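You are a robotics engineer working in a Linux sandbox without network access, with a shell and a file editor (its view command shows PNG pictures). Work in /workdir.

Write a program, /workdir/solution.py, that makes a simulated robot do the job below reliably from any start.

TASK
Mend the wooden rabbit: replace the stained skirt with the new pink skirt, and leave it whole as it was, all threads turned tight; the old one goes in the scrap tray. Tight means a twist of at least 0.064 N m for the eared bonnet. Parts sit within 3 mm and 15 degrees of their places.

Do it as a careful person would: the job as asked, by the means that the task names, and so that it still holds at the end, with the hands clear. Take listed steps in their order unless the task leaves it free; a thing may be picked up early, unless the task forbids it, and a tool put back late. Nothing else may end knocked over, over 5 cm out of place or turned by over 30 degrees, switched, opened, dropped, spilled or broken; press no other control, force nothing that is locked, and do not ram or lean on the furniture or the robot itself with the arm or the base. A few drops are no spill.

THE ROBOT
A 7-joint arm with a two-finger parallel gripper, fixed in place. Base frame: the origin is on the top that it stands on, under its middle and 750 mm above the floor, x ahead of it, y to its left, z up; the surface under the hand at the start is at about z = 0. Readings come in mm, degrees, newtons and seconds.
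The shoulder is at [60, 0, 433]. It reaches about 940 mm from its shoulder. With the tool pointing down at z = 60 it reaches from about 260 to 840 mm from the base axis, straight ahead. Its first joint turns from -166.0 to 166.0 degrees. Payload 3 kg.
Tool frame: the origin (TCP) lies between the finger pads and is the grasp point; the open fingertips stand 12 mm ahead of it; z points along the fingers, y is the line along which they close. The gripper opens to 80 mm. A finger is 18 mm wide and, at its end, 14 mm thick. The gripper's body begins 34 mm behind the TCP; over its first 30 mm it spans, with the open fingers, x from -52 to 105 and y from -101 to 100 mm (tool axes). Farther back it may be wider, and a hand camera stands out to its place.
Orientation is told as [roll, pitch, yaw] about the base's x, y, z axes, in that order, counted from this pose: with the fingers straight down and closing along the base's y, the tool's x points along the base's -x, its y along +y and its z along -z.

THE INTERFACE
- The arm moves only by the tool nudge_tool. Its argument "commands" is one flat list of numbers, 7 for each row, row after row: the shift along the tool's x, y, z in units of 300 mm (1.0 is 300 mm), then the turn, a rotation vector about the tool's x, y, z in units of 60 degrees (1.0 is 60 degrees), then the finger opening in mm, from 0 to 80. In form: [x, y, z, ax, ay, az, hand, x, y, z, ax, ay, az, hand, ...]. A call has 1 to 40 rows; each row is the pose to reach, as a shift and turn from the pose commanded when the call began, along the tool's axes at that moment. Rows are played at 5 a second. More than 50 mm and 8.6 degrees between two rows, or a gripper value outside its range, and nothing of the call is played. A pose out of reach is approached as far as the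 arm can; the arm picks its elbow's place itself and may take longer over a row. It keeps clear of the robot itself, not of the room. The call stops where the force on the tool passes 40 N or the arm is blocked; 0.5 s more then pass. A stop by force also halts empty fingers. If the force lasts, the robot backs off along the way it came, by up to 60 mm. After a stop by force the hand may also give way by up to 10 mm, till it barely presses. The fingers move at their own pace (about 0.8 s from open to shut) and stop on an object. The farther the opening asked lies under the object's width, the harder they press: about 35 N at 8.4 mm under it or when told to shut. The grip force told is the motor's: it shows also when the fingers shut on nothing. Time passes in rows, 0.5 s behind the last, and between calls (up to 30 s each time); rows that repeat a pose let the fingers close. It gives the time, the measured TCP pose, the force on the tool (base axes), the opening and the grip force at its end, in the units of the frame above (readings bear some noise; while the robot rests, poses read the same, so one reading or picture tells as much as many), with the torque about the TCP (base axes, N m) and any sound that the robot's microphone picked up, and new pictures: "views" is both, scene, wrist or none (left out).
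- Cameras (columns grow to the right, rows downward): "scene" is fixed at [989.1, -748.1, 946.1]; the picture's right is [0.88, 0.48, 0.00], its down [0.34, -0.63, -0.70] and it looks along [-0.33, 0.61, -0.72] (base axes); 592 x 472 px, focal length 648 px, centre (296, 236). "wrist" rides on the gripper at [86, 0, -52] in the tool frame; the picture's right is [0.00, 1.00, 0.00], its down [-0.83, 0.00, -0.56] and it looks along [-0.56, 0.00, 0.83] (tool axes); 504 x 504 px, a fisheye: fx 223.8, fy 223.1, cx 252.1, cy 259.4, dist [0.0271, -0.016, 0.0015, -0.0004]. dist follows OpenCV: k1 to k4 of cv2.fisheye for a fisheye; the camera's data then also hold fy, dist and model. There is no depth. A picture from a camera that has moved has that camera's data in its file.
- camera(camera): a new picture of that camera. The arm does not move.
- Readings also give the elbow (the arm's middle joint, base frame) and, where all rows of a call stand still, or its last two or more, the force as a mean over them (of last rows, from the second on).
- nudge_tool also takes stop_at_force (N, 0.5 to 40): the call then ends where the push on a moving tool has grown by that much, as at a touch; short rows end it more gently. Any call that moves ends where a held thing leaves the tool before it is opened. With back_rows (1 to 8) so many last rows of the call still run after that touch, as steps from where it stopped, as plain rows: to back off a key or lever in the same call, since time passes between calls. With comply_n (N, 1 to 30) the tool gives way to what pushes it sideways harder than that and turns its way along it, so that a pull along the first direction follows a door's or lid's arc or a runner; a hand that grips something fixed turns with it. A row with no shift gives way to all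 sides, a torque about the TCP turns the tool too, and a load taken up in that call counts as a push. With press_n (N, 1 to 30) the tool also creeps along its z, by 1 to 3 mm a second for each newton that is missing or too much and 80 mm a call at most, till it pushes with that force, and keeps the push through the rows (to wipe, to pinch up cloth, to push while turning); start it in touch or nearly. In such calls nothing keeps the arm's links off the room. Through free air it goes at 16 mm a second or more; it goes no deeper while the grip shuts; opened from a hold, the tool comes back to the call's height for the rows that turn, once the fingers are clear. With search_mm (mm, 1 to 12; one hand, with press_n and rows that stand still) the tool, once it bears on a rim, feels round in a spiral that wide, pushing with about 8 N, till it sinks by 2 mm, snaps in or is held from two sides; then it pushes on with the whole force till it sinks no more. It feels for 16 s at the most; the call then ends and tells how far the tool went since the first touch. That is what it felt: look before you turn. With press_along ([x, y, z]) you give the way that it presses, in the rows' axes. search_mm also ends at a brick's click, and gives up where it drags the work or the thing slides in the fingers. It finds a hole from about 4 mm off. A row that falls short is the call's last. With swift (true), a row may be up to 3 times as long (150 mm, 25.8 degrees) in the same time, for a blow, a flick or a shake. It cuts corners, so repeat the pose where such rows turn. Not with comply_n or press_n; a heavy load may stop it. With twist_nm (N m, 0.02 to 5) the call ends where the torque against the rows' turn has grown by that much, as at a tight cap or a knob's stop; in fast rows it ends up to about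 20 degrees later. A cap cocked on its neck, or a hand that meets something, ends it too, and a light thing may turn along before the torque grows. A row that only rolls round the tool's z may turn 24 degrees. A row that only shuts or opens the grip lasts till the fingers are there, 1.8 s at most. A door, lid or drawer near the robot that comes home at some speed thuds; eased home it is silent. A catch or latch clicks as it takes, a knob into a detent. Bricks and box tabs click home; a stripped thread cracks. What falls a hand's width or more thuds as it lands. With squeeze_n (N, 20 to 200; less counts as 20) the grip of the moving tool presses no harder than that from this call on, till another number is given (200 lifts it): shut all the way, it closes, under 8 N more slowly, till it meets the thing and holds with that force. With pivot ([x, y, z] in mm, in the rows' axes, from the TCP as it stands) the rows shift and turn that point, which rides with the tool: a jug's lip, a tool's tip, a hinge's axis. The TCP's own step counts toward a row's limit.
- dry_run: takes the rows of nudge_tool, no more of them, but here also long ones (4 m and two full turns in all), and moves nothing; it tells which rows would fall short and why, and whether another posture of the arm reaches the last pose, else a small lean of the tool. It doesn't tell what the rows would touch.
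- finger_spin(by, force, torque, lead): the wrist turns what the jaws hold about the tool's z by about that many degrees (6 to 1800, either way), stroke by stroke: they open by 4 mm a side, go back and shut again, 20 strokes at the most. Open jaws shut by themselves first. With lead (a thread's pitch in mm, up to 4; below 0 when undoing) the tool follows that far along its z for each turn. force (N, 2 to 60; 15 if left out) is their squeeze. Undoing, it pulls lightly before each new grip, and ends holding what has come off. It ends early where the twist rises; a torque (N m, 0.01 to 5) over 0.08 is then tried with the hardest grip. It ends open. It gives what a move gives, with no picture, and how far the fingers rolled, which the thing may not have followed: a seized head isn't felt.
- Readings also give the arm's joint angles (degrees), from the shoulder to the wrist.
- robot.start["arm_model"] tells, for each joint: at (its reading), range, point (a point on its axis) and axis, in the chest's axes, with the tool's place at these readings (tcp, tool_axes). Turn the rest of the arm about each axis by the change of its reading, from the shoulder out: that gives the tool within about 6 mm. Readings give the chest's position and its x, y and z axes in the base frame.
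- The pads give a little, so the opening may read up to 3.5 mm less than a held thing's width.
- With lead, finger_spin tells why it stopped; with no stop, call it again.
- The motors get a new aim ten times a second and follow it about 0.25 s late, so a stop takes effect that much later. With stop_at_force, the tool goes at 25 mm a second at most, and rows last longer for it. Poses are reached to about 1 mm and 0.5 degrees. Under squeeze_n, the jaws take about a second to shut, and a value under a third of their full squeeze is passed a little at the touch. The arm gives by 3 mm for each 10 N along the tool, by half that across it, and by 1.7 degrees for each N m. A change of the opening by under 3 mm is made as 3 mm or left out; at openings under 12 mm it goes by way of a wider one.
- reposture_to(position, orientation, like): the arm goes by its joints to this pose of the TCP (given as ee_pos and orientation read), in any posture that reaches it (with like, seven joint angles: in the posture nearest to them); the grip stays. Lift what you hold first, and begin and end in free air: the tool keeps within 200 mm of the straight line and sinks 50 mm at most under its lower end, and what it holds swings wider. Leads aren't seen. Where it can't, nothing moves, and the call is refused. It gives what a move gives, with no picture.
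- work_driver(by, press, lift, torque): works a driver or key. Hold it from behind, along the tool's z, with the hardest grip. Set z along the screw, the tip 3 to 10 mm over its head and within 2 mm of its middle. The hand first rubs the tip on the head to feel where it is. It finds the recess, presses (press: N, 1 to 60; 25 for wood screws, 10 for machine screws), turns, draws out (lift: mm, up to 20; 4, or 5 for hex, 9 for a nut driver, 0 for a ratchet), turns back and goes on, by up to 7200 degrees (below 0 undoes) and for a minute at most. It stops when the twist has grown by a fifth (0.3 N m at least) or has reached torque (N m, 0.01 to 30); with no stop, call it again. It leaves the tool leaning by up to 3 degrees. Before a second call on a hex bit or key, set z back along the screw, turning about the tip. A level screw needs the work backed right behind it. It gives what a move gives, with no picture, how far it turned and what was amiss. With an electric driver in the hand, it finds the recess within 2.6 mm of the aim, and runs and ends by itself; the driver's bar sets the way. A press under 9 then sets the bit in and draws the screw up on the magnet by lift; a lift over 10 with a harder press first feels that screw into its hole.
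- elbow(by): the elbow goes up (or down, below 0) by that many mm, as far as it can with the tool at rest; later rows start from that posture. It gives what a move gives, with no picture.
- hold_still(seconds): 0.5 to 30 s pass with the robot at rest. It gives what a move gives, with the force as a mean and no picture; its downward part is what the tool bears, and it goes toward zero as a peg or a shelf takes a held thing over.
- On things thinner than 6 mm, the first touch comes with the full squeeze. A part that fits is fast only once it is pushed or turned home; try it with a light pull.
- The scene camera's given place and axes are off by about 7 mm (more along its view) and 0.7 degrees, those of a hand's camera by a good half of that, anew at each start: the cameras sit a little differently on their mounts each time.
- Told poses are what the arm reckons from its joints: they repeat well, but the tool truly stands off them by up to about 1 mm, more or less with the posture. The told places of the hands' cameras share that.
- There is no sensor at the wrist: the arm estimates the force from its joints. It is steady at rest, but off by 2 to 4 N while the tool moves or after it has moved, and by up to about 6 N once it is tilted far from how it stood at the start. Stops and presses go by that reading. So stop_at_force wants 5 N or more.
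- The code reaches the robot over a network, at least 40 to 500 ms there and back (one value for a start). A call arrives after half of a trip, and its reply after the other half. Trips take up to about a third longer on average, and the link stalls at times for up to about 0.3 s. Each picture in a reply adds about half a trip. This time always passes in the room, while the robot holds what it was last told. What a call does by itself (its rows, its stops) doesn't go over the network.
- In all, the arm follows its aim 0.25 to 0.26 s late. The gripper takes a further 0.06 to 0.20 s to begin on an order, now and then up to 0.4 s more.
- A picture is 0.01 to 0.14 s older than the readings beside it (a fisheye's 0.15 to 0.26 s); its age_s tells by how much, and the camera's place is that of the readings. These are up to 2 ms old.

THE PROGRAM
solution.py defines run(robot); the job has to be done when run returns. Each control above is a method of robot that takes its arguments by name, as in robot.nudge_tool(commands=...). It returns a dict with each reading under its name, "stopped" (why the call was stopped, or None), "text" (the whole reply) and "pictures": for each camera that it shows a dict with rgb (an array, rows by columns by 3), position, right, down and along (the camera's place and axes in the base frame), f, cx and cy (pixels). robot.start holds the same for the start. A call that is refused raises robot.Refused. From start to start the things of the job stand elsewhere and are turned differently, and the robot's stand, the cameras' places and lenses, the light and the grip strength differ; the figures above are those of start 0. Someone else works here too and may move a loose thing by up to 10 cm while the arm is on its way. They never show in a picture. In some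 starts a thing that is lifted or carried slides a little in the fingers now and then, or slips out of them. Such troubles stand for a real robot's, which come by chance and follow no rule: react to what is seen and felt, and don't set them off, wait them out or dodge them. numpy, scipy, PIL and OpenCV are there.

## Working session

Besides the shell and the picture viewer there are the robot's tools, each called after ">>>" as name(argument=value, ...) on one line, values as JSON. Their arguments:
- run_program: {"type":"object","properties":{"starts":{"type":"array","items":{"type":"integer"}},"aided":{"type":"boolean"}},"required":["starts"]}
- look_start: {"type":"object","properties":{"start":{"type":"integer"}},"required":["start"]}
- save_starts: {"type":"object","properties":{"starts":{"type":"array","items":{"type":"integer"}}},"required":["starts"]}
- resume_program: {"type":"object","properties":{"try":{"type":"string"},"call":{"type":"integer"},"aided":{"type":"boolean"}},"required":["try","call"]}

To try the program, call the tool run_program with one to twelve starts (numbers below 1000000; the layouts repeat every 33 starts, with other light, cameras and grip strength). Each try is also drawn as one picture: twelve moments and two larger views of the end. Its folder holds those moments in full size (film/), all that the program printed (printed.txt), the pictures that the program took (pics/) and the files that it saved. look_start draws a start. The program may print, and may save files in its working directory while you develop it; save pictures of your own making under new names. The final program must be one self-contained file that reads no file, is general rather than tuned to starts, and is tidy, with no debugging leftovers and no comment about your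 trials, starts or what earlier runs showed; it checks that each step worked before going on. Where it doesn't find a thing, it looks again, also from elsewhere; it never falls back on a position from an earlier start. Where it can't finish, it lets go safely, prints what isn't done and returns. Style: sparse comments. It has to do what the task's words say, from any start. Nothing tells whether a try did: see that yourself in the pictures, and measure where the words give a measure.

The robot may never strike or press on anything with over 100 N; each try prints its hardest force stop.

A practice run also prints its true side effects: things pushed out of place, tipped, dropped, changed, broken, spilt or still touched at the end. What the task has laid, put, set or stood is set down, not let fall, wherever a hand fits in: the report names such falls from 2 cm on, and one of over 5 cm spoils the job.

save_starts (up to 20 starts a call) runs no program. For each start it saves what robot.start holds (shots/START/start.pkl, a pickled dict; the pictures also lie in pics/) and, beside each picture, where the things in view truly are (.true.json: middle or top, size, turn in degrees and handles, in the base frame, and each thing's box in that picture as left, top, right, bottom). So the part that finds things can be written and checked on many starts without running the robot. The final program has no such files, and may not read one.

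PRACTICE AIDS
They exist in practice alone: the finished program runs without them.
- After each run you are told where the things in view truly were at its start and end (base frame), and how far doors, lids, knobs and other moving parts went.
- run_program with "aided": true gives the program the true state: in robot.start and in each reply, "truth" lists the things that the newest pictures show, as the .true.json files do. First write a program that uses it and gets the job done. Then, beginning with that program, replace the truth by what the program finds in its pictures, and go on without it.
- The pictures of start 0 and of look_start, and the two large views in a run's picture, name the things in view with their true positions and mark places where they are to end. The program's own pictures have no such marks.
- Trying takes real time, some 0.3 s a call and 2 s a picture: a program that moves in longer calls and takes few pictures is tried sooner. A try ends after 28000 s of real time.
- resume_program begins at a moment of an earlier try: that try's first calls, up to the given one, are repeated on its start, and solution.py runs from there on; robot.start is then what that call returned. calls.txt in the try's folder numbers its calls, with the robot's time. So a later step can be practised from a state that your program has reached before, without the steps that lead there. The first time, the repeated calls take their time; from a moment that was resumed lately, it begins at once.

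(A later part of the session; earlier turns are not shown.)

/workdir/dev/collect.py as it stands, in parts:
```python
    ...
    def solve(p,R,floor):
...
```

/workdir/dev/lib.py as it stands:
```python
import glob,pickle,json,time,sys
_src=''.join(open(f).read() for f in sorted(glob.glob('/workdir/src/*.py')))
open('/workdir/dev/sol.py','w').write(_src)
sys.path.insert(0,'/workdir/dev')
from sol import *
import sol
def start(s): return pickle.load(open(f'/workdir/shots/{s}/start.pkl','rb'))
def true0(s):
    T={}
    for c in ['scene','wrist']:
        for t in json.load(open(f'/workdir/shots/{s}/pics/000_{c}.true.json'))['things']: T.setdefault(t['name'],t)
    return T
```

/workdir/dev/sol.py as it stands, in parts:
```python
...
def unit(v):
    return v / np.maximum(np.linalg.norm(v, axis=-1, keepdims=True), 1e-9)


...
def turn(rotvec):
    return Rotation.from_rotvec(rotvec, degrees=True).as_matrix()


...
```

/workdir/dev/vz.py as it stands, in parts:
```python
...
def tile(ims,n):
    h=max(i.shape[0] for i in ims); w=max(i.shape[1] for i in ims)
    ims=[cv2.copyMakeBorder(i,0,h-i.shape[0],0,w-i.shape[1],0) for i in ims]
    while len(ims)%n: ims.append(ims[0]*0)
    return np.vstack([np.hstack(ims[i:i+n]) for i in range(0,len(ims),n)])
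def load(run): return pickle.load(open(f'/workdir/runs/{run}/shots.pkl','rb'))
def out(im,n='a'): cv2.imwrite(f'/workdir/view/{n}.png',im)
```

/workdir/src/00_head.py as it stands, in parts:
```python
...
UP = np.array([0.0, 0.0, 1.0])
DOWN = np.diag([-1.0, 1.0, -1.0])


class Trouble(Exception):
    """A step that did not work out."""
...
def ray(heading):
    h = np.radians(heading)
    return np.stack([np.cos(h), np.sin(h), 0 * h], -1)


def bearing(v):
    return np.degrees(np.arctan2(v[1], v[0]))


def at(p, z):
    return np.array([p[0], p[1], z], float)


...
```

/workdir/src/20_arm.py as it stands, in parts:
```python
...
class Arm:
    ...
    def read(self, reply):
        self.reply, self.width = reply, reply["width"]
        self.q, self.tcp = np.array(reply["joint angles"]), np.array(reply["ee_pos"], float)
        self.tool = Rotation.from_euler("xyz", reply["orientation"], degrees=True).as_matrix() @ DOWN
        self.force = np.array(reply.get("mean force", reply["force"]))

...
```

View /workdir/view/a.png

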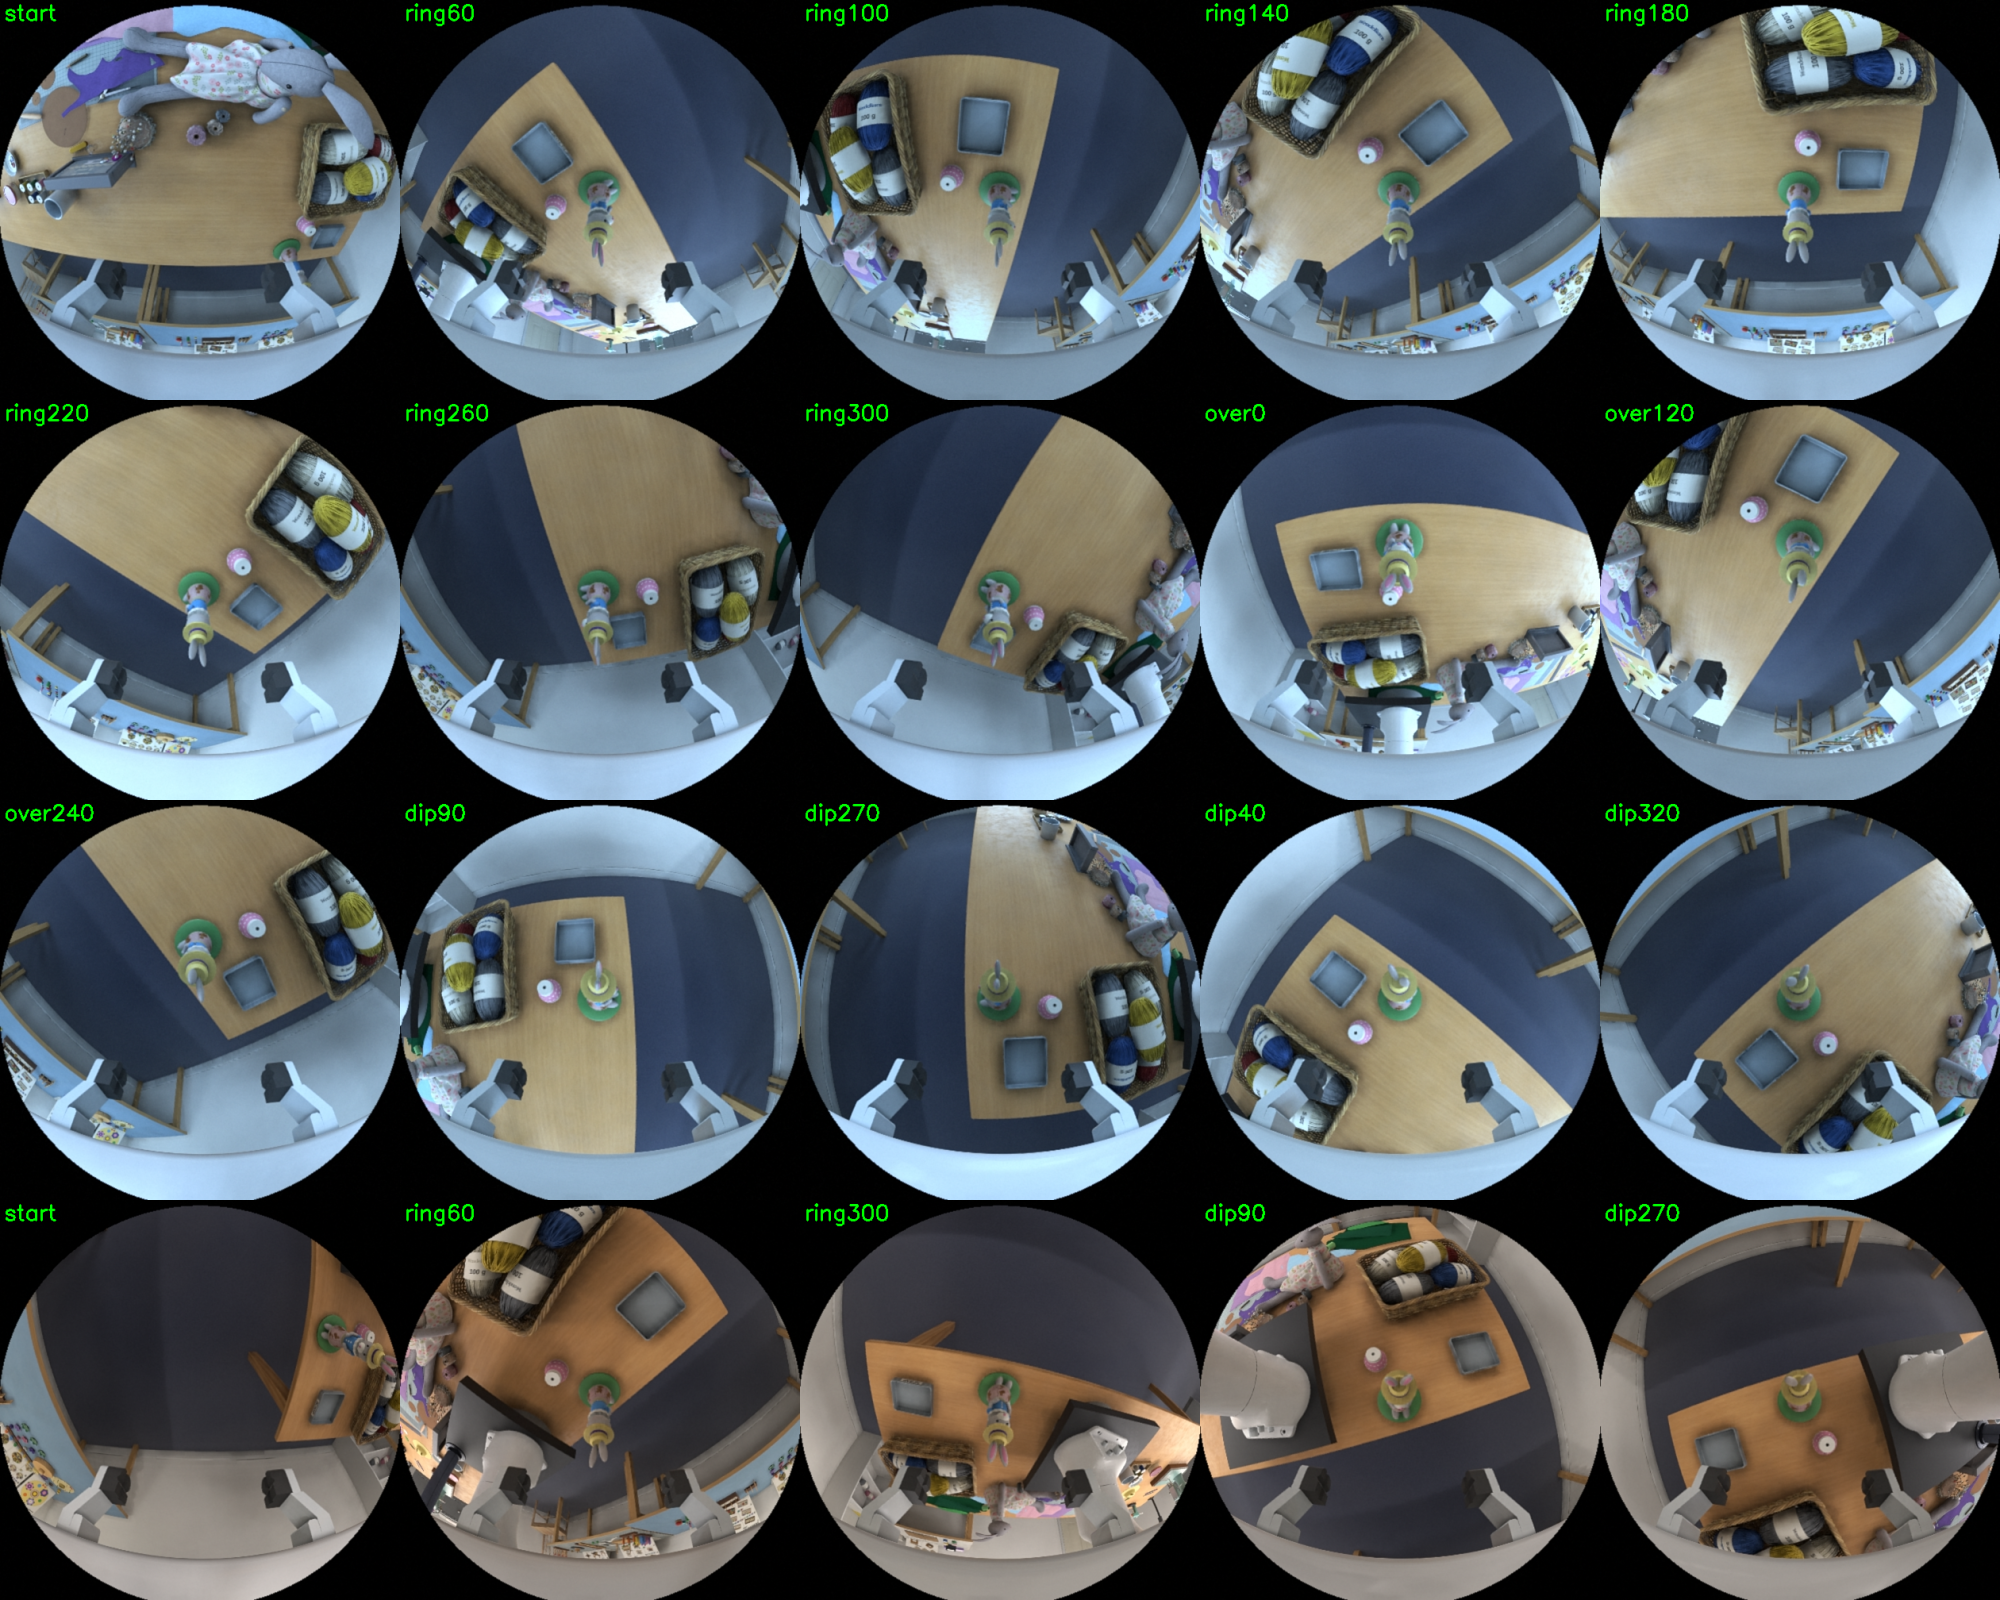

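```bash
cd /workdir; cat > src/15_view.py <<'E'


# ---------------------------------------------------------------- pictures

class View:
    """A picture with its camera; `mount` corrects the camera's place and turn in its own axes."""

    def __init__(self, picture, mount=np.zeros(6), opening=80):
        self.picture, self.opening = picture, opening
        self.rgb = picture["rgb"].astype(np.float32)
        self.centre = np.array([picture["cx"], picture["cy"]])
        self.focal = np.array([picture["f"], picture.get("fy", picture["f"])])
        self.dist = picture.get("dist")
        axes = Rotation.from_matrix([picture["right"], picture["down"], picture["along"]]).as_matrix()
        self.origin = picture["position"] + mount[:3] @ axes
        self.axes = turn(mount[3:]) @ axes

    def stretch(self, angle):
        return np.polyval([*self.dist[::-1], 1], angle ** 2)

    def project(self, points):
        d = (points - self.origin) @ self.axes.T
        if self.dist is None:
            return d[..., :2] / np.maximum(d[..., 2:], 1e-3) * self.focal + self.centre
        side = np.hypot(d[..., :1], d[..., 1:2]) + 1e-9
        angle = np.minimum(np.arctan2(side, d[..., 2:]), 1.5)
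        return d[..., :2] / side * angle * self.stretch(angle) * self.focal + self.centre

    def rays(self, pixels):
        xy = (pixels - self.centre) / self.focal
        bent = angle = np.linalg.norm(xy, axis=-1, keepdims=True)
        for _ in range(4):
            angle = bent / self.stretch(angle)
        return np.concatenate([unit(xy) * np.sin(angle), np.cos(angle)], -1) @ self.axes

    def sample(self, image, points):
        pixels = self.project(points).astype(np.float32)
        return cv2.remap(image, pixels, None, cv2.INTER_LINEAR)
E
cat > dev/c1.py <<'E'
import sys; sys.path.insert(0,'/workdir/dev')
from lib import *
from vz import load,out,tile
import itertools
def clearmask(v):
    m=np.zeros((504,504),np.uint8); cv2.circle(m,(252,259),240,255,-1); m[385:]=0; m[305:,70:200]=0; m[305:,320:450]=0; return m
def matches(views):
    sift=cv2.SIFT_create(contrastThreshold=0.02,enable_precise_upscale=True)
    F=[]
    for v in views:
        k,d=sift.detectAndCompute(cv2.cvtColor(v.picture['rgb'],cv2.COLOR_RGB2GRAY),clearmask(v))
        F.append((np.array([a.pt for a in k]),np.sqrt(d/d.sum(1,keepdims=True))))
    M=[]
    for i,j in itertools.combinations(range(len(views)),2):
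        mm=cv2.BFMatcher().knnMatch(F[i][1],F[j][1],k=2)
        g=np.array([(a.queryIdx,a.trainIdx) for a,b in mm if a.distance<0.8*b.distance]).reshape(-1,2)
        M.append((i,j,F[i][0][g[:,0]],F[j][0][g[:,1]]))
    return M
def resid(mount,pics,M,off=0):
    V=[View(p,mount[:6]) for p in pics]; out=[]
    for i,j,a,b in M:
        da,db=V[i].rays(a+off),V[j].rays(b+off); t=unit(V[j].origin-V[i].origin)
        na,nb=np.cross(t,da),np.cross(t,db)
        out.append((na*db).sum(1)/np.sqrt((na**2).sum(1)+(nb**2).sum(1))*224)
    return np.concatenate(out)
def calib(pics,off=0):
    M=matches([View(p) for p in pics]); x=np.zeros(6)
    for sc in (2,0.4):
        r=optimize.least_squares(lambda x:np.r_[resid(x,pics,M,off),x/[30,30,30,4,4,4]],x,loss='cauchy',f_scale=sc,x_scale=[3,3,3,.4,.4,.4]); x=r.x
    e=resid(x,pics,M,off); ok=abs(e)<1.2
    cov=np.linalg.inv(r.jac.T@r.jac)*0.35**2
    return x,len(e),ok.sum(),e[ok].std(),np.sqrt(np.diag(cov))
if __name__=='__main__':
    np.set_printoptions(precision=2,suppress=True,linewidth=150)
    S={s['tag']:s['pictures']['wrist'] for s in load('013_start12')}
    for off in (0,0.5,-0.5):
        print(off,*calib([p for t,p in S.items() if 'early' not in t],off))
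    for tags in (['ring60','ring140','ring220','ring300','dip90'],['ring100','ring180','ring260','dip270','dip40'],['start','over0','over120','over240','dip320'],['start','ring100','ring220','dip90','dip270']):
        t=time.time(); print(tags,*calib([S[t] for t in tags]),time.time()-t)
    S={s['tag']:s['pictures']['wrist'] for s in load('013_start30')}
    print(*calib(list(S.values())))
E
python dev/c1.py
```

```text
0 [ 4.81 -0.2   8.65  0.11  0.2   0.2 ] 4090 1939 0.4912783655232124 [0.09 0.15 0.44 0.02 0.01 0.02]
0.5 [ 4.69 -0.47  8.55  0.01  0.32  0.2 ] 4090 1937 0.4903049855398845 [0.09 0.15 0.44 0.02 0.01 0.02]
-0.5 [4.92 0.08 8.75 0.22 0.08 0.19] 4090 1930 0.4856992568052979 [0.08 0.12 0.43 0.02 0.01 0.02]
['ring60', 'ring140', 'ring220', 'ring300', 'dip90'] [ 5.11  0.66  0.92 -0.08  0.22  0.13] 354 126 0.4196951124048515 [0.5  0.84 8.09 0.08 0.08 0.19] 0.6216692924499512
['ring100', 'ring180', 'ring260', 'dip270', 'dip40'] [4.2  0.26 2.72 0.12 0.1  0.29] 345 161 0.49727130511557593 [0.33 0.56 5.35 0.06 0.05 0.12] 0.5978996753692627
['start', 'over0', 'over120', 'over240', 'dip320'] [ 4.59 -3.56 28.09  0.14  0.25  0.15] 322 139 0.5040831346538301 [0.24 0.65 3.02 0.04 0.05 0.09] 0.6582350730895996
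['start', 'ring100', 'ring220', 'dip90', 'dip270'] [ 4.9  -0.78 10.28  0.13  0.21  0.21] 406 176 0.48536691890950967 [0.25 0.5  3.43 0.05 0.02 0.06] 0.6439962387084961
[-0.66 -4.62  8.71  0.13 -0.36  1.01] 271 95 0.4685022979715101 [0.11 0.55 1.   0.05 0.02 0.09]
```

```bash
cd /workdir; cat > dev/m2.py <<'E'
import sys; sys.path.insert(0,'/workdir/dev')
from vz import *
ims=[]
S=load('003_start0')
for i in [4,5,6,7,8,9]:
    im=S[i]['pictures']['wrist']['rgb'][:,:,::-1]
    ims.append(cv2.resize(im[20:440,150:370],None,fx=2.4,fy=2.4,interpolation=cv2.INTER_CUBIC))
out(tile(ims,3))
E
python dev/m2.py
```

```text
(no output)
```

View /workdir/view/a.png

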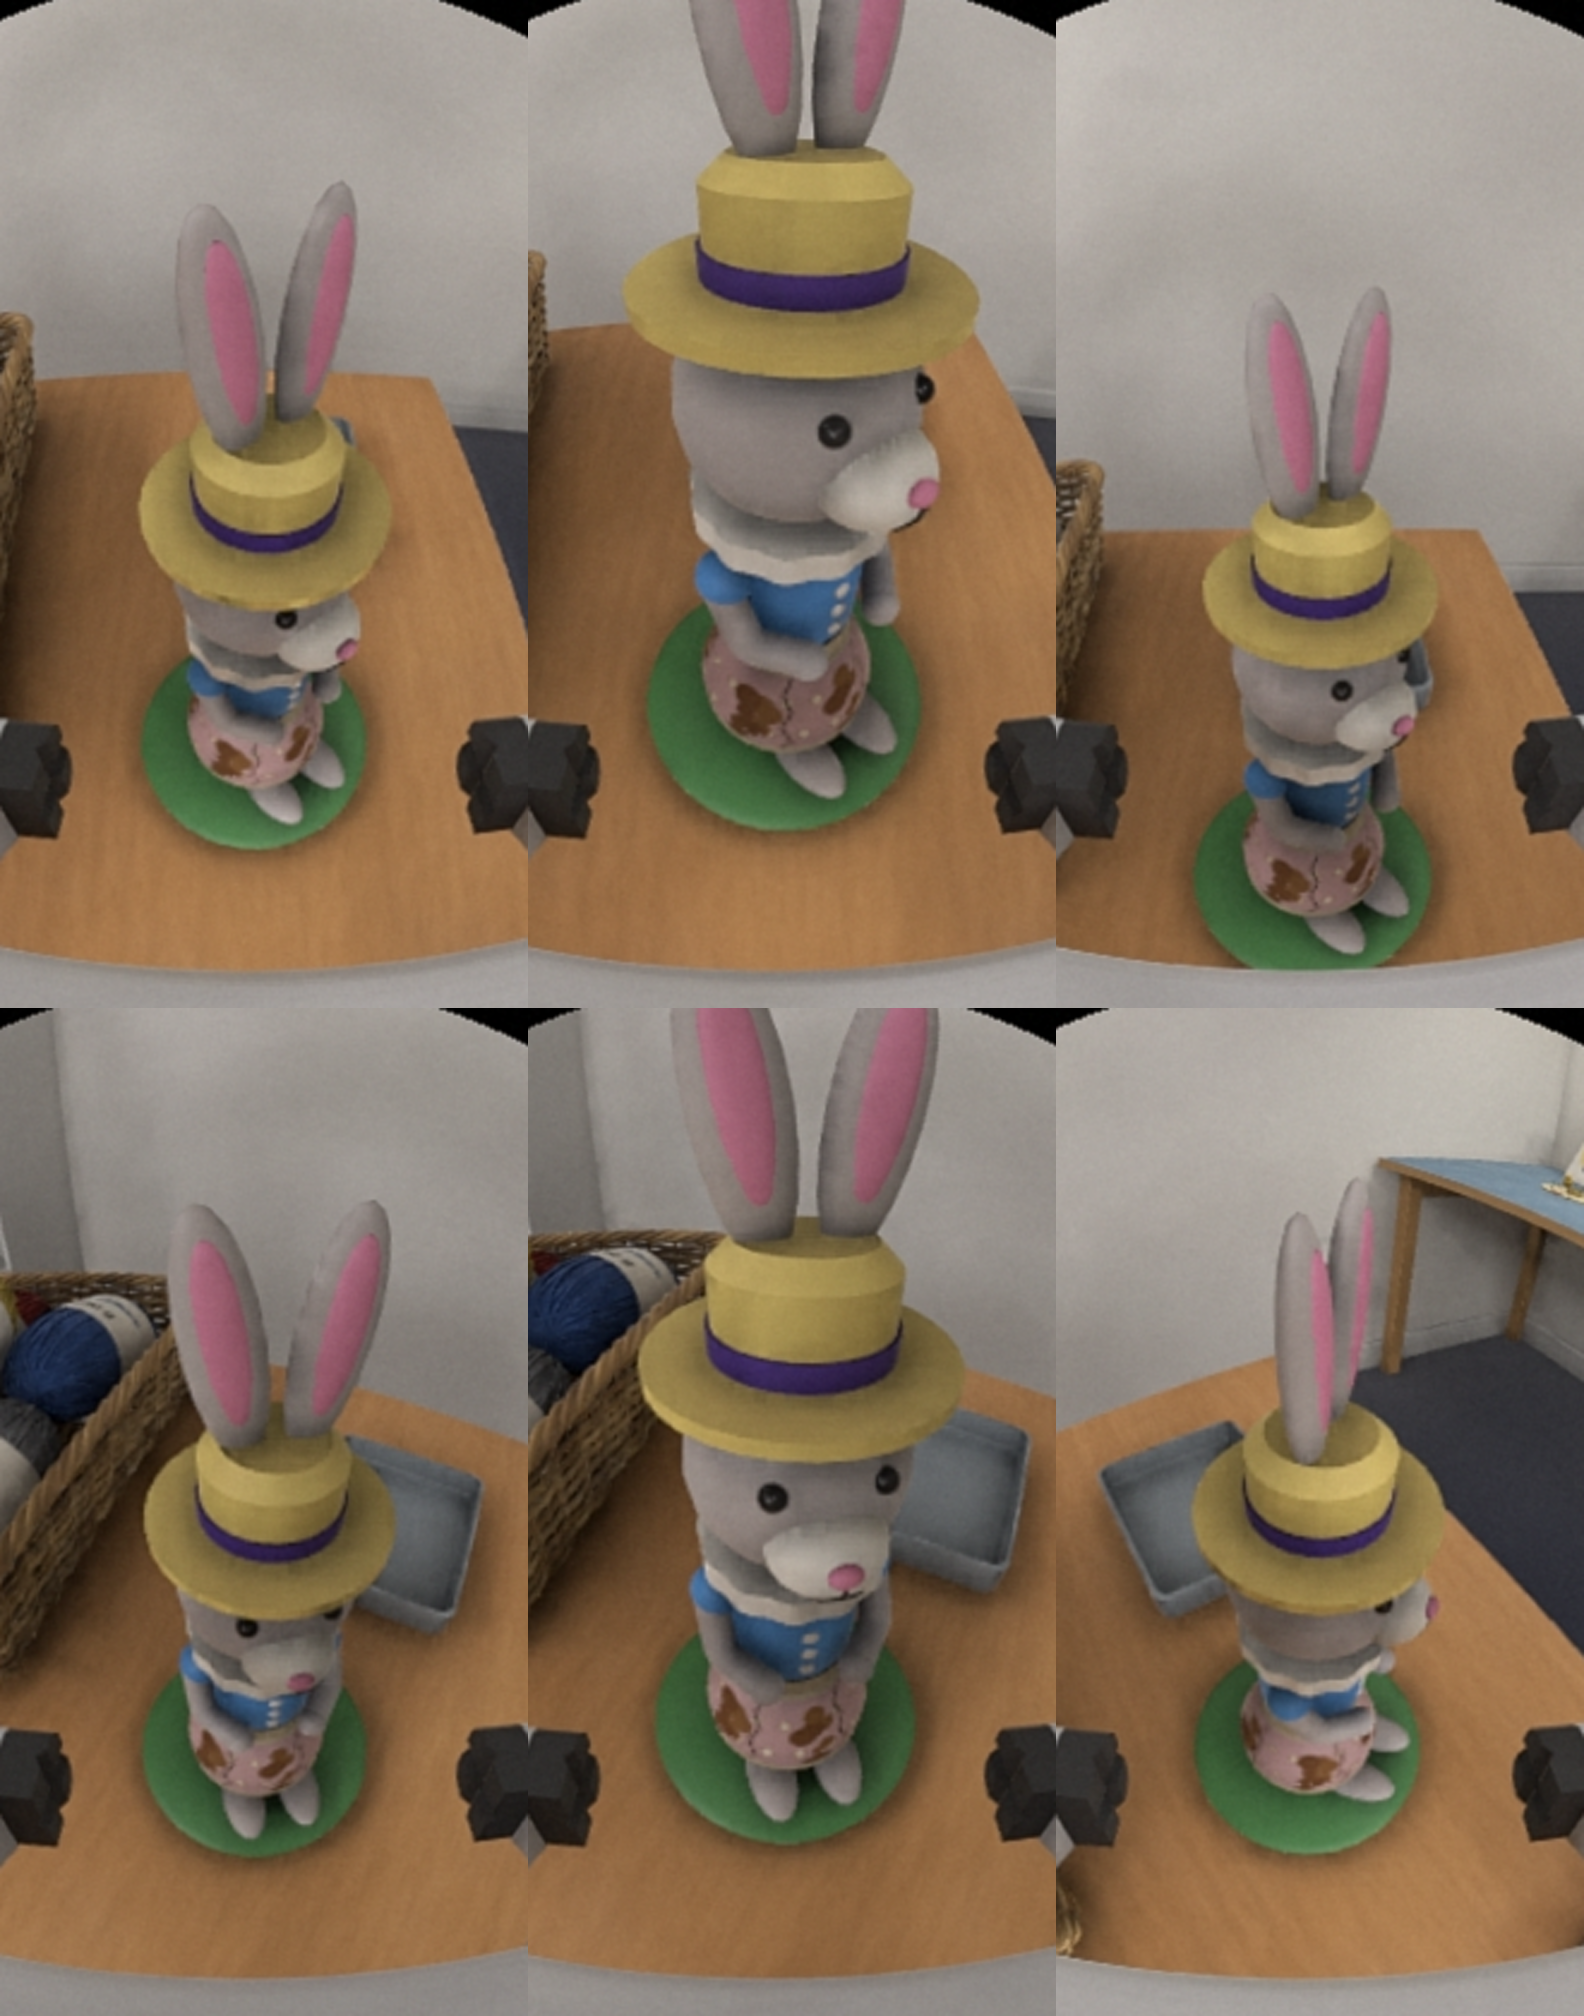

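```bash
cd /workdir; cat > src/12_shapes.py <<'E'


# ---------------------------------------------------------------- the things of the job

TABLE, GREEN, GREY, WHITE, PINK, BLUE, YELLOW, PURPLE, DARK, STAINED, BEIGE, STEEL, SLATE = range(13)


def drum(colour, low, high, foot, top=None):
    flare = 0 if top is None else top - foot
    return colour, at((0, 0), low), np.diag([1.0, 1, high - low]), (foot ** 2, 2 * foot * flare, flare ** 2), (0, 1)


def blob(colour, centre, radii, spin=(0, 0, 0), cut=1):
    return colour, np.array(centre, float), turn(spin) * radii, (1, 0, -1), (-cut, cut)


def pair(colour, centre, radii, spin=(0, 0, 0)):
    return [blob(colour, np.multiply(centre, (1, s, 1)), radii, np.multiply(spin, (s, 1, s))) for s in (1, -1)]


def bore(height):
    return drum(DARK, -0.05, height + 0.05, 3.75)


def skirt(cloth, band):
    return [drum(cloth, 0, 14, 28), drum(cloth, 14, 43, 28, 18), drum(band, 43, 50, 17), bore(50)]


# Solids in each thing's own axes: x to its front, z up from the middle of its foot.
SHAPES = {
E
cat > src/17_fit.py <<'E'


# ---------------------------------------------------------------- matching shapes to pictures

def cast(solid, origin, rays):
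    """How far each ray goes to a solid x² + y² <= a + bz + cz², low <= z <= high."""
    _, centre, axes, (a, b, c), (low, high) = solid
    inverse = np.linalg.inv(axes)
    (ox, oy, oz), (dx, dy, dz) = inverse @ (origin - centre), inverse @ rays.T
    A, B = dx * dx + dy * dy - c * dz * dz, ox * dx + oy * dy - (c * oz + b / 2) * dz
    C = ox * ox + oy * oy - a - b * oz - c * oz * oz
    with np.errstate(invalid="ignore", divide="ignore"):
        side, cap = (-B - np.sqrt(B * B - A * C)) / A, (np.where(dz < 0, high, low) - oz) / dz
        z = oz + side * dz
        depth = np.where((A * cap + 2 * B) * cap + C <= 0, cap, np.where((z >= low) & (z <= high), side, np.inf))
    return np.where(depth > 0, depth, np.inf)


class Sketch:
    """How the things should look in a view; `others` only hide them."""

    def __init__(self, view, things, others=(), size=170):
        corners = view.project(np.vstack([thing.cage() for thing in things]))
        low, high = np.maximum(corners.min(0) - 5, 0), np.minimum(corners.max(0) + 5, view.rgb.shape[1::-1])
        high = np.maximum(high, low + 5)
        self.step = np.sqrt(np.prod(high - low)) / size
        self.pixels = np.stack(np.meshgrid(*(np.arange(a, b, self.step) for a, b in zip(low, high))), -1)
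        self.view, self.rays = view, view.rays(self.pixels)
        self.depth = np.full(self.rays.shape[:2], np.inf)
        self.colour, self.owner, self.solid = np.full((3, *self.depth.shape), -1)
        for i, thing in enumerate([*things, *others]):
            sight = thing.middle - view.origin
            near = self.rays @ sight > np.sqrt(max(sight @ sight - thing.reach ** 2, 0))
            if near.any():
                origin, rays = (view.origin - thing.p) @ thing.R, self.rays[near] @ thing.R
                depths = np.array([cast(solid, origin, rays) for solid in thing.shape])
                front = depths.min(0) < self.depth[near]
                near[near] = front
                self.depth[near], self.owner[near] = depths.min(0)[front], i
                self.solid[near] = depths.argmin(0)[front]
                self.colour[near] = np.array([solid[0] for solid in thing.shape])[depths.argmin(0)[front]]
        self.mine = (self.owner >= 0) & (self.owner < len(things))

    def points(self, mask):
        return self.view.origin + self.rays[mask] * self.depth[mask][:, None]

    def outline(self):
        """Points where a colour ends: their places, outward normals in the picture, and owners."""
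        found, cross = [], cv2.getStructuringElement(cv2.MORPH_CROSS, (3, 3))
        for colour in np.unique(self.colour[self.mine]):
            patch = (self.colour == colour) & self.mine
            beside = cv2.erode(np.where(self.colour == colour, 1e6, np.minimum(self.depth, 1e5)), cross)
            edge = patch & (beside < 1e6) & (beside > self.depth - 1.5) & self.view.clear(self.pixels)
            slope = np.gradient(cv2.GaussianBlur(patch.astype(np.float32), (0, 0), 1.5))
            normal = -unit(np.stack(slope[::-1], -1)[edge])
            pixels = self.pixels[edge] + normal * np.abs(normal).max(1, keepdims=True) * self.step / 2
            places = self.view.origin + self.view.rays(pixels) * self.depth[edge][:, None]
            found.append((places, normal, self.owner[edge]))
        return [np.concatenate(column) for column in zip(*found)] or [np.zeros((0, 3)), np.zeros((0, 2)), np.zeros(0, int)]


def nearest_edges(view, pixels, normals, window):
    """For each pixel, how far along its normal the picture has an edge, and how clear that is."""
    steps = np.arange(-window - 1, window + 1.01, 0.5)
    lines = pixels[:, None] + steps[:, None] * normals[:, None]
    profile = sum(cv2.remap(view.contrast, (lines + s * normals[:, None, ::-1] * (1, -1)).astype(np.float32),
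                            None, cv2.INTER_CUBIC) for s in (-1, 0, 1)) / 3
    slope = np.linalg.norm(profile[:, 2:] - profile[:, :-2], axis=-1)
    before, middle, after = slope[:, :-2], slope[:, 1:-1], slope[:, 2:]
    peaks = middle * (middle >= before) * (middle > after)
    best = np.arange(len(pixels)), (peaks * np.exp(-(steps[2:-2] / window) ** 2)).argmax(1)
    fine = (after[best] - before[best]) / np.maximum(4 * (2 * middle[best] - before[best] - after[best]), 1e-6)
    return steps[2:-2][best[1]] + np.clip(fine, -0.25, 0.25), np.clip(peaks[best] / 12 - 0.2, 0, 1)


def fit(views, groups, play, others=(), mount=None, windows=(5, 3, 2)):
    """Moves each group of things, as one body, until its outline lies on the edges in the views.

    `play` is how freely a group may shift and turn. A given camera mount is corrected along with them.
    Tells for each group which share of its outline was found."""
    things = [thing for group in groups for thing in group]
    member = np.repeat(np.arange(len(groups)), [len(group) for group in groups])
    spread = np.r_[np.tile(play, len(groups)), MOUNT_PLAY * (mount is not None)].reshape(-1, 6)
    free, total = spread > 0, np.zeros_like(spread)
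    for window in windows:
        pivots = np.array([group[0].middle for group in groups])
        marks = []
        for view in views:
            for i, group in enumerate(groups):
                places, normals, _ = Sketch(view, group, [*others, *(t for t, k in zip(things, member) if k != i)]).outline()
                if len(places):
                    pixels = view.project(places)
                    offsets, weights = nearest_edges(view, pixels, normals, window)
                    marks.append((view, i, places - pivots[i], normals, (pixels * normals).sum(1) + offsets, weights))
        if not marks:
            return np.zeros(len(groups))

        def misses(x):
            change = np.zeros_like(spread)
            change[free] = x * spread[free]
            return change, [
                (view.project(arms @ turn(change[i, 3:]).T + pivots[i] + change[i, :3], change[-1]) * normals).sum(1) - goal
                for view, i, arms, normals, goal, _ in marks]

        weights = np.concatenate([mark[-1] for mark in marks])
        x = np.zeros(free.sum())
        errors = np.concatenate(misses(x)[1])
        J = np.stack([np.concatenate(misses(0.01 * e)[1]) - errors for e in np.eye(len(x))], 1) / 0.01
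        for scale in np.array([1, 0.5, 0.25, 0.2, 0.2]) * window:
            Jw = J.T * weights / (1 + ((errors + J @ x) / scale) ** 2) ** 2 / 4
            x = -np.linalg.solve(Jw @ J + np.eye(len(x)), Jw @ errors + total[free])
        total[free] += x
        change, errors = misses(x)
        for thing, i in zip(things, member):
            thing.shift(change[i, :3], turn(change[i, 3:]), pivots[i])
        if mount is not None:
            mount += change[-1]
            for view in views:
                view.remount(mount)
    hits = [[(np.abs(e) < 1) & (mark[-1] > 0.2) for e, mark in zip(errors, marks) if mark[1] == i] for i in range(len(groups))]
    return np.array([np.concatenate(h).mean() if h else 0 for h in hits])
E
cat >> src/12_shapes.py <<'E'
    "stand": [drum(GREEN, 0, 6, 52), drum(GREY, 6, 22, 14), *pair(GREY, (24, 13, 12), (20, 8, 6)),
              drum(STEEL, 22, 169.5, 3), drum(STEEL, 169.5, 171, 3, 2)],
    "stained skirt": skirt(STAINED, BEIGE),
    "pink skirt": skirt(PINK, WHITE),
    "bodice": [drum(BLUE, 0, 34, 16), drum(BLUE, 34, 38, 16, 12), *pair(BLUE, (0, 20, 29), (7, 7, 7)),
               *pair(GREY, (3, 22, 20), (4.5, 4.5, 10), (0, -25, 0)), *pair(GREY, (15, 18, 12), (12, 4.5, 4.5), (0, 0, -30)), bore(38)],
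    "collar": [drum(WHITE, 0, 10, 21.3), bore(10)],
    "head": [blob(GREY, (0, 0, 20), (22.5, 22.5, 21), cut=0.95), blob(WHITE, (18, 0, 15), (10, 10, 8)),
             blob(PINK, (27, 0, 17), (2.5, 3, 2.5)), *pair(DARK, (18, 10, 25), (2.7, 2.7, 2.7)), bore(40)],
    "bonnet": [drum(YELLOW, 0, 3, 27), drum(PURPLE, 3, 8, 15.3), drum(YELLOW, 8, 20, 15), drum(YELLOW, 20, 24, 15, 11),
               *pair(GREY, (0, 10, 43), (3.5, 7, 23), (-10, 0, 0)), *pair(PINK, (2, 10, 44), (2, 3.5, 16), (-10, 0, 0))],
}
SIZES = {"stand": (52, 171), "stained skirt": (28, 50), "pink skirt": (28, 50), "bodice": (29, 38),
         "collar": (22, 10), "head": (29, 40), "bonnet": (27, 66)}
MOUNT_PLAY = np.array([4, 4, 4, 0.5, 0.5, 0.5])


class Thing:
    def __init__(self, name, p, facing=0):
        self.name, self.shape = name, SHAPES[name]
        self.radius, self.height = SIZES[name]
        self.reach = np.hypot(self.radius, self.height / 2) + 1
        self.p, self.R = np.array(p, float), turn(facing * UP)

    @property
    def middle(self):
        return self.p + self.R[:, 2] * self.height / 2

    @property
    def facing(self):
        return bearing(self.R[:, 0])

    def cage(self):
        ring = ray(np.arange(0, 360, 30)) * self.radius
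        return np.vstack([ring, ring + self.height * UP]) @ self.R.T + self.p

    def shift(self, by, spin=np.eye(3), pivot=0):
        self.p, self.R = spin @ (self.p - pivot) + pivot + by, spin @ self.R
E
cat > src/15_view.py <<'E'


# ---------------------------------------------------------------- pictures

class View:
    """A picture with its camera. A mount corrects the camera's place and turn, in its own axes."""

    def __init__(self, picture, mount=np.zeros(6), opening=80):
        self.picture, self.opening = picture, opening
        self.rgb = picture["rgb"].astype(np.float32)
        self.contrast = self.rgb @ np.float32([[0.8, 0.5, 0.25], [-0.8, 0.5, 0.25], [0, -1, 0.25]])
        self.centre = np.array([picture["cx"], picture["cy"]])
        self.focal = np.array([picture["f"], picture.get("fy", picture["f"])])
        self.dist = picture.get("dist")
        self.remount(mount)

    def remount(self, mount):
        axes = Rotation.from_matrix([self.picture[key] for key in ("right", "down", "along")]).as_matrix()
        self.origin, self.axes = self.picture["position"] + mount[:3] @ axes, turn(mount[3:]) @ axes

    def stretch(self, angle):
        return np.polyval([*self.dist[::-1], 1], angle ** 2)

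    def project(self, points, mount=None):
        d = (points - self.origin) @ self.axes.T
        if mount is not None:
            d = (d - mount[:3]) @ turn(mount[3:]).T
        if self.dist is None:
            return d[..., :2] / np.maximum(d[..., 2:], 1e-3) * self.focal + self.centre
        side = np.hypot(d[..., :1], d[..., 1:2]) + 1e-9
        angle = np.minimum(np.arctan2(side, d[..., 2:]), 1.5)
        return d[..., :2] / side * angle * self.stretch(angle) * self.focal + self.centre

    def rays(self, pixels):
        xy = (pixels - self.centre) / self.focal
        if self.dist is None:
            return unit(np.concatenate([xy, np.ones_like(xy[..., :1])], -1)) @ self.axes
        bent = angle = np.linalg.norm(xy, axis=-1, keepdims=True)
        for _ in range(3):
            angle = bent / self.stretch(angle)
        return np.concatenate([unit(xy) * np.sin(angle), np.cos(angle)], -1) @ self.axes

    def clear(self, pixels):
        """Whether the pixels lie in the picture and off the hand."""
        if self.dist is None:
            return (np.abs(pixels - self.centre) < self.centre).all(-1)
        inside = np.linalg.norm(pixels - self.centre, axis=-1) < 243
        x, y, z = np.moveaxis(self.rays(pixels) @ self.axes.T @ CAMERA_AXES, -1, 0)
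        ahead = CAMERA[2] + z * (8 - CAMERA[0]) / np.minimum(x, -1e-3)
        aside = np.abs(y * (8 - CAMERA[0]) / np.minimum(x, -1e-3)) - self.opening / 2
        finger = (ahead < 16) & (aside > -8) & (aside < 20 - np.minimum(ahead, 0))
        return inside & ~finger & (ahead > -26)

    def sample(self, image, points):
        return cv2.remap(image, self.project(points).astype(np.float32), None, cv2.INTER_LINEAR)
E
python - <<'E'
import re
s=open('/workdir/src/00_head.py').read()
s=s.replace('DOWN = np.diag([-1.0, 1.0, -1.0])\n','''DOWN = np.diag([-1.0, 1.0, -1.0])
CAMERA = np.array([86.0, 0, -52])
CAMERA_AXES = np.array([[0, 1, 0], [-0.828, 0, -0.561], [-0.561, 0, 0.828]])
''')
open('/workdir/src/00_head.py','w').write(s)
E
cat > dev/dv.py <<'E'
import sys; sys.path.insert(0,'/workdir/dev')
from lib import *
from vz import load,out,tile
np.set_printoptions(precision=2,suppress=True,linewidth=170)
NAMES={'rabbit stand':'stand','pink skirt':'pink skirt','stained skirt':'stained skirt','blue bodice':'bodice','ruff collar':'collar','wooden rabbit head':'head','eared bonnet':'bonnet'}
def tthings(truth):
    T={}
    for t in truth:
        n=NAMES.get(t['name'])
        if n:
            f=t['yaw']-90; off={'bodice':4.0,'head':3.7}.get(n,0)
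            T[n]=Thing(n,at(np.array(t['centre'])-off*ray(f),t['foot_top_z'][0]),f); T[n].tilt=t['tilt']
    return T
def rabbit(p,f):
    return [Thing(n,at(p,z),f) for n,z in [('stand',0),('stained skirt',22),('bodice',72),('collar',110),('head',120),('bonnet',161)]]
def overlay(view,things,others=(),px=500,pad=8,edges=False):
    sk=Sketch(view,things,others,size=260); pl,n,o=sk.outline()
    c=view.project(np.vstack([t.cage() for t in things])); lo=c.min(0)-pad; hi=c.max(0)+pad
    lo=np.maximum(lo,0);hi=np.minimum(hi,view.rgb.shape[1::-1]); hi=np.maximum(hi,lo+5)
    k=px/(hi-lo).max()
    im=cv2.warpAffine(np.ascontiguousarray(view.picture['rgb'][:,:,::-1]),np.array([[k,0,-k*lo[0]],[0,k,-k*lo[1]]]),tuple(((hi-lo)*k).astype(int)),flags=cv2.INTER_CUBIC)
    for u in (view.project(pl)-lo)*k:
        x,y=np.round(u).astype(int)
        if 0<=x<im.shape[1] and 0<=y<im.shape[0]: im[y,x]=(0,255,255) if (x+y)%4<2 else (0,0,255)
    return im
def mview(s,mount=np.zeros(6)): return View(s['pictures']['wrist'],mount,s['width'])
E
cat > dev/c2.py <<'E'
from dv import *
S=load('003_start0')
V=[mview(s) for s in S if 'wrist' in s['pictures']]
rb=rabbit((641,-31),-51); pk=[Thing('pink skirt',(700,-213,0))]
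mount=np.array([4.,0,0,0,0,0])*-1
for sg in (1,-1):
  rb=rabbit((641,-31),-51); pk=[Thing('pink skirt',(700,-213,0))]
  mount=np.array([4.,0,0,0,0,0])*sg
  for v in V: v.remount(mount)
  t=time.time(); q=fit(V,[rb,pk],np.array([10,10,0,0,0,20.]),mount=mount,windows=(7,5,3,2,2)); print(q,mount,rb[0].p,rb[0].facing,pk[0].p,time.time()-t)
out(tile([overlay(v,rb,px=900) for v in V[2:]],4))
E
cd dev; python c2.py
```

```text
[0.24 0.76] [ 5.86  0.46 -0.81  0.35  1.51  0.2 ] [640.77 -31.35   0.  ] -50.95149497009767 [ 700.48 -219.25    0.  ] 4.421109199523926
[0.58 0.83] [-4.05  1.75  1.35  0.29 -0.18 -0.01] [641.89 -30.79   0.  ] -50.37186529705613 [ 700.75 -213.79    0.  ] 4.333104133605957
```

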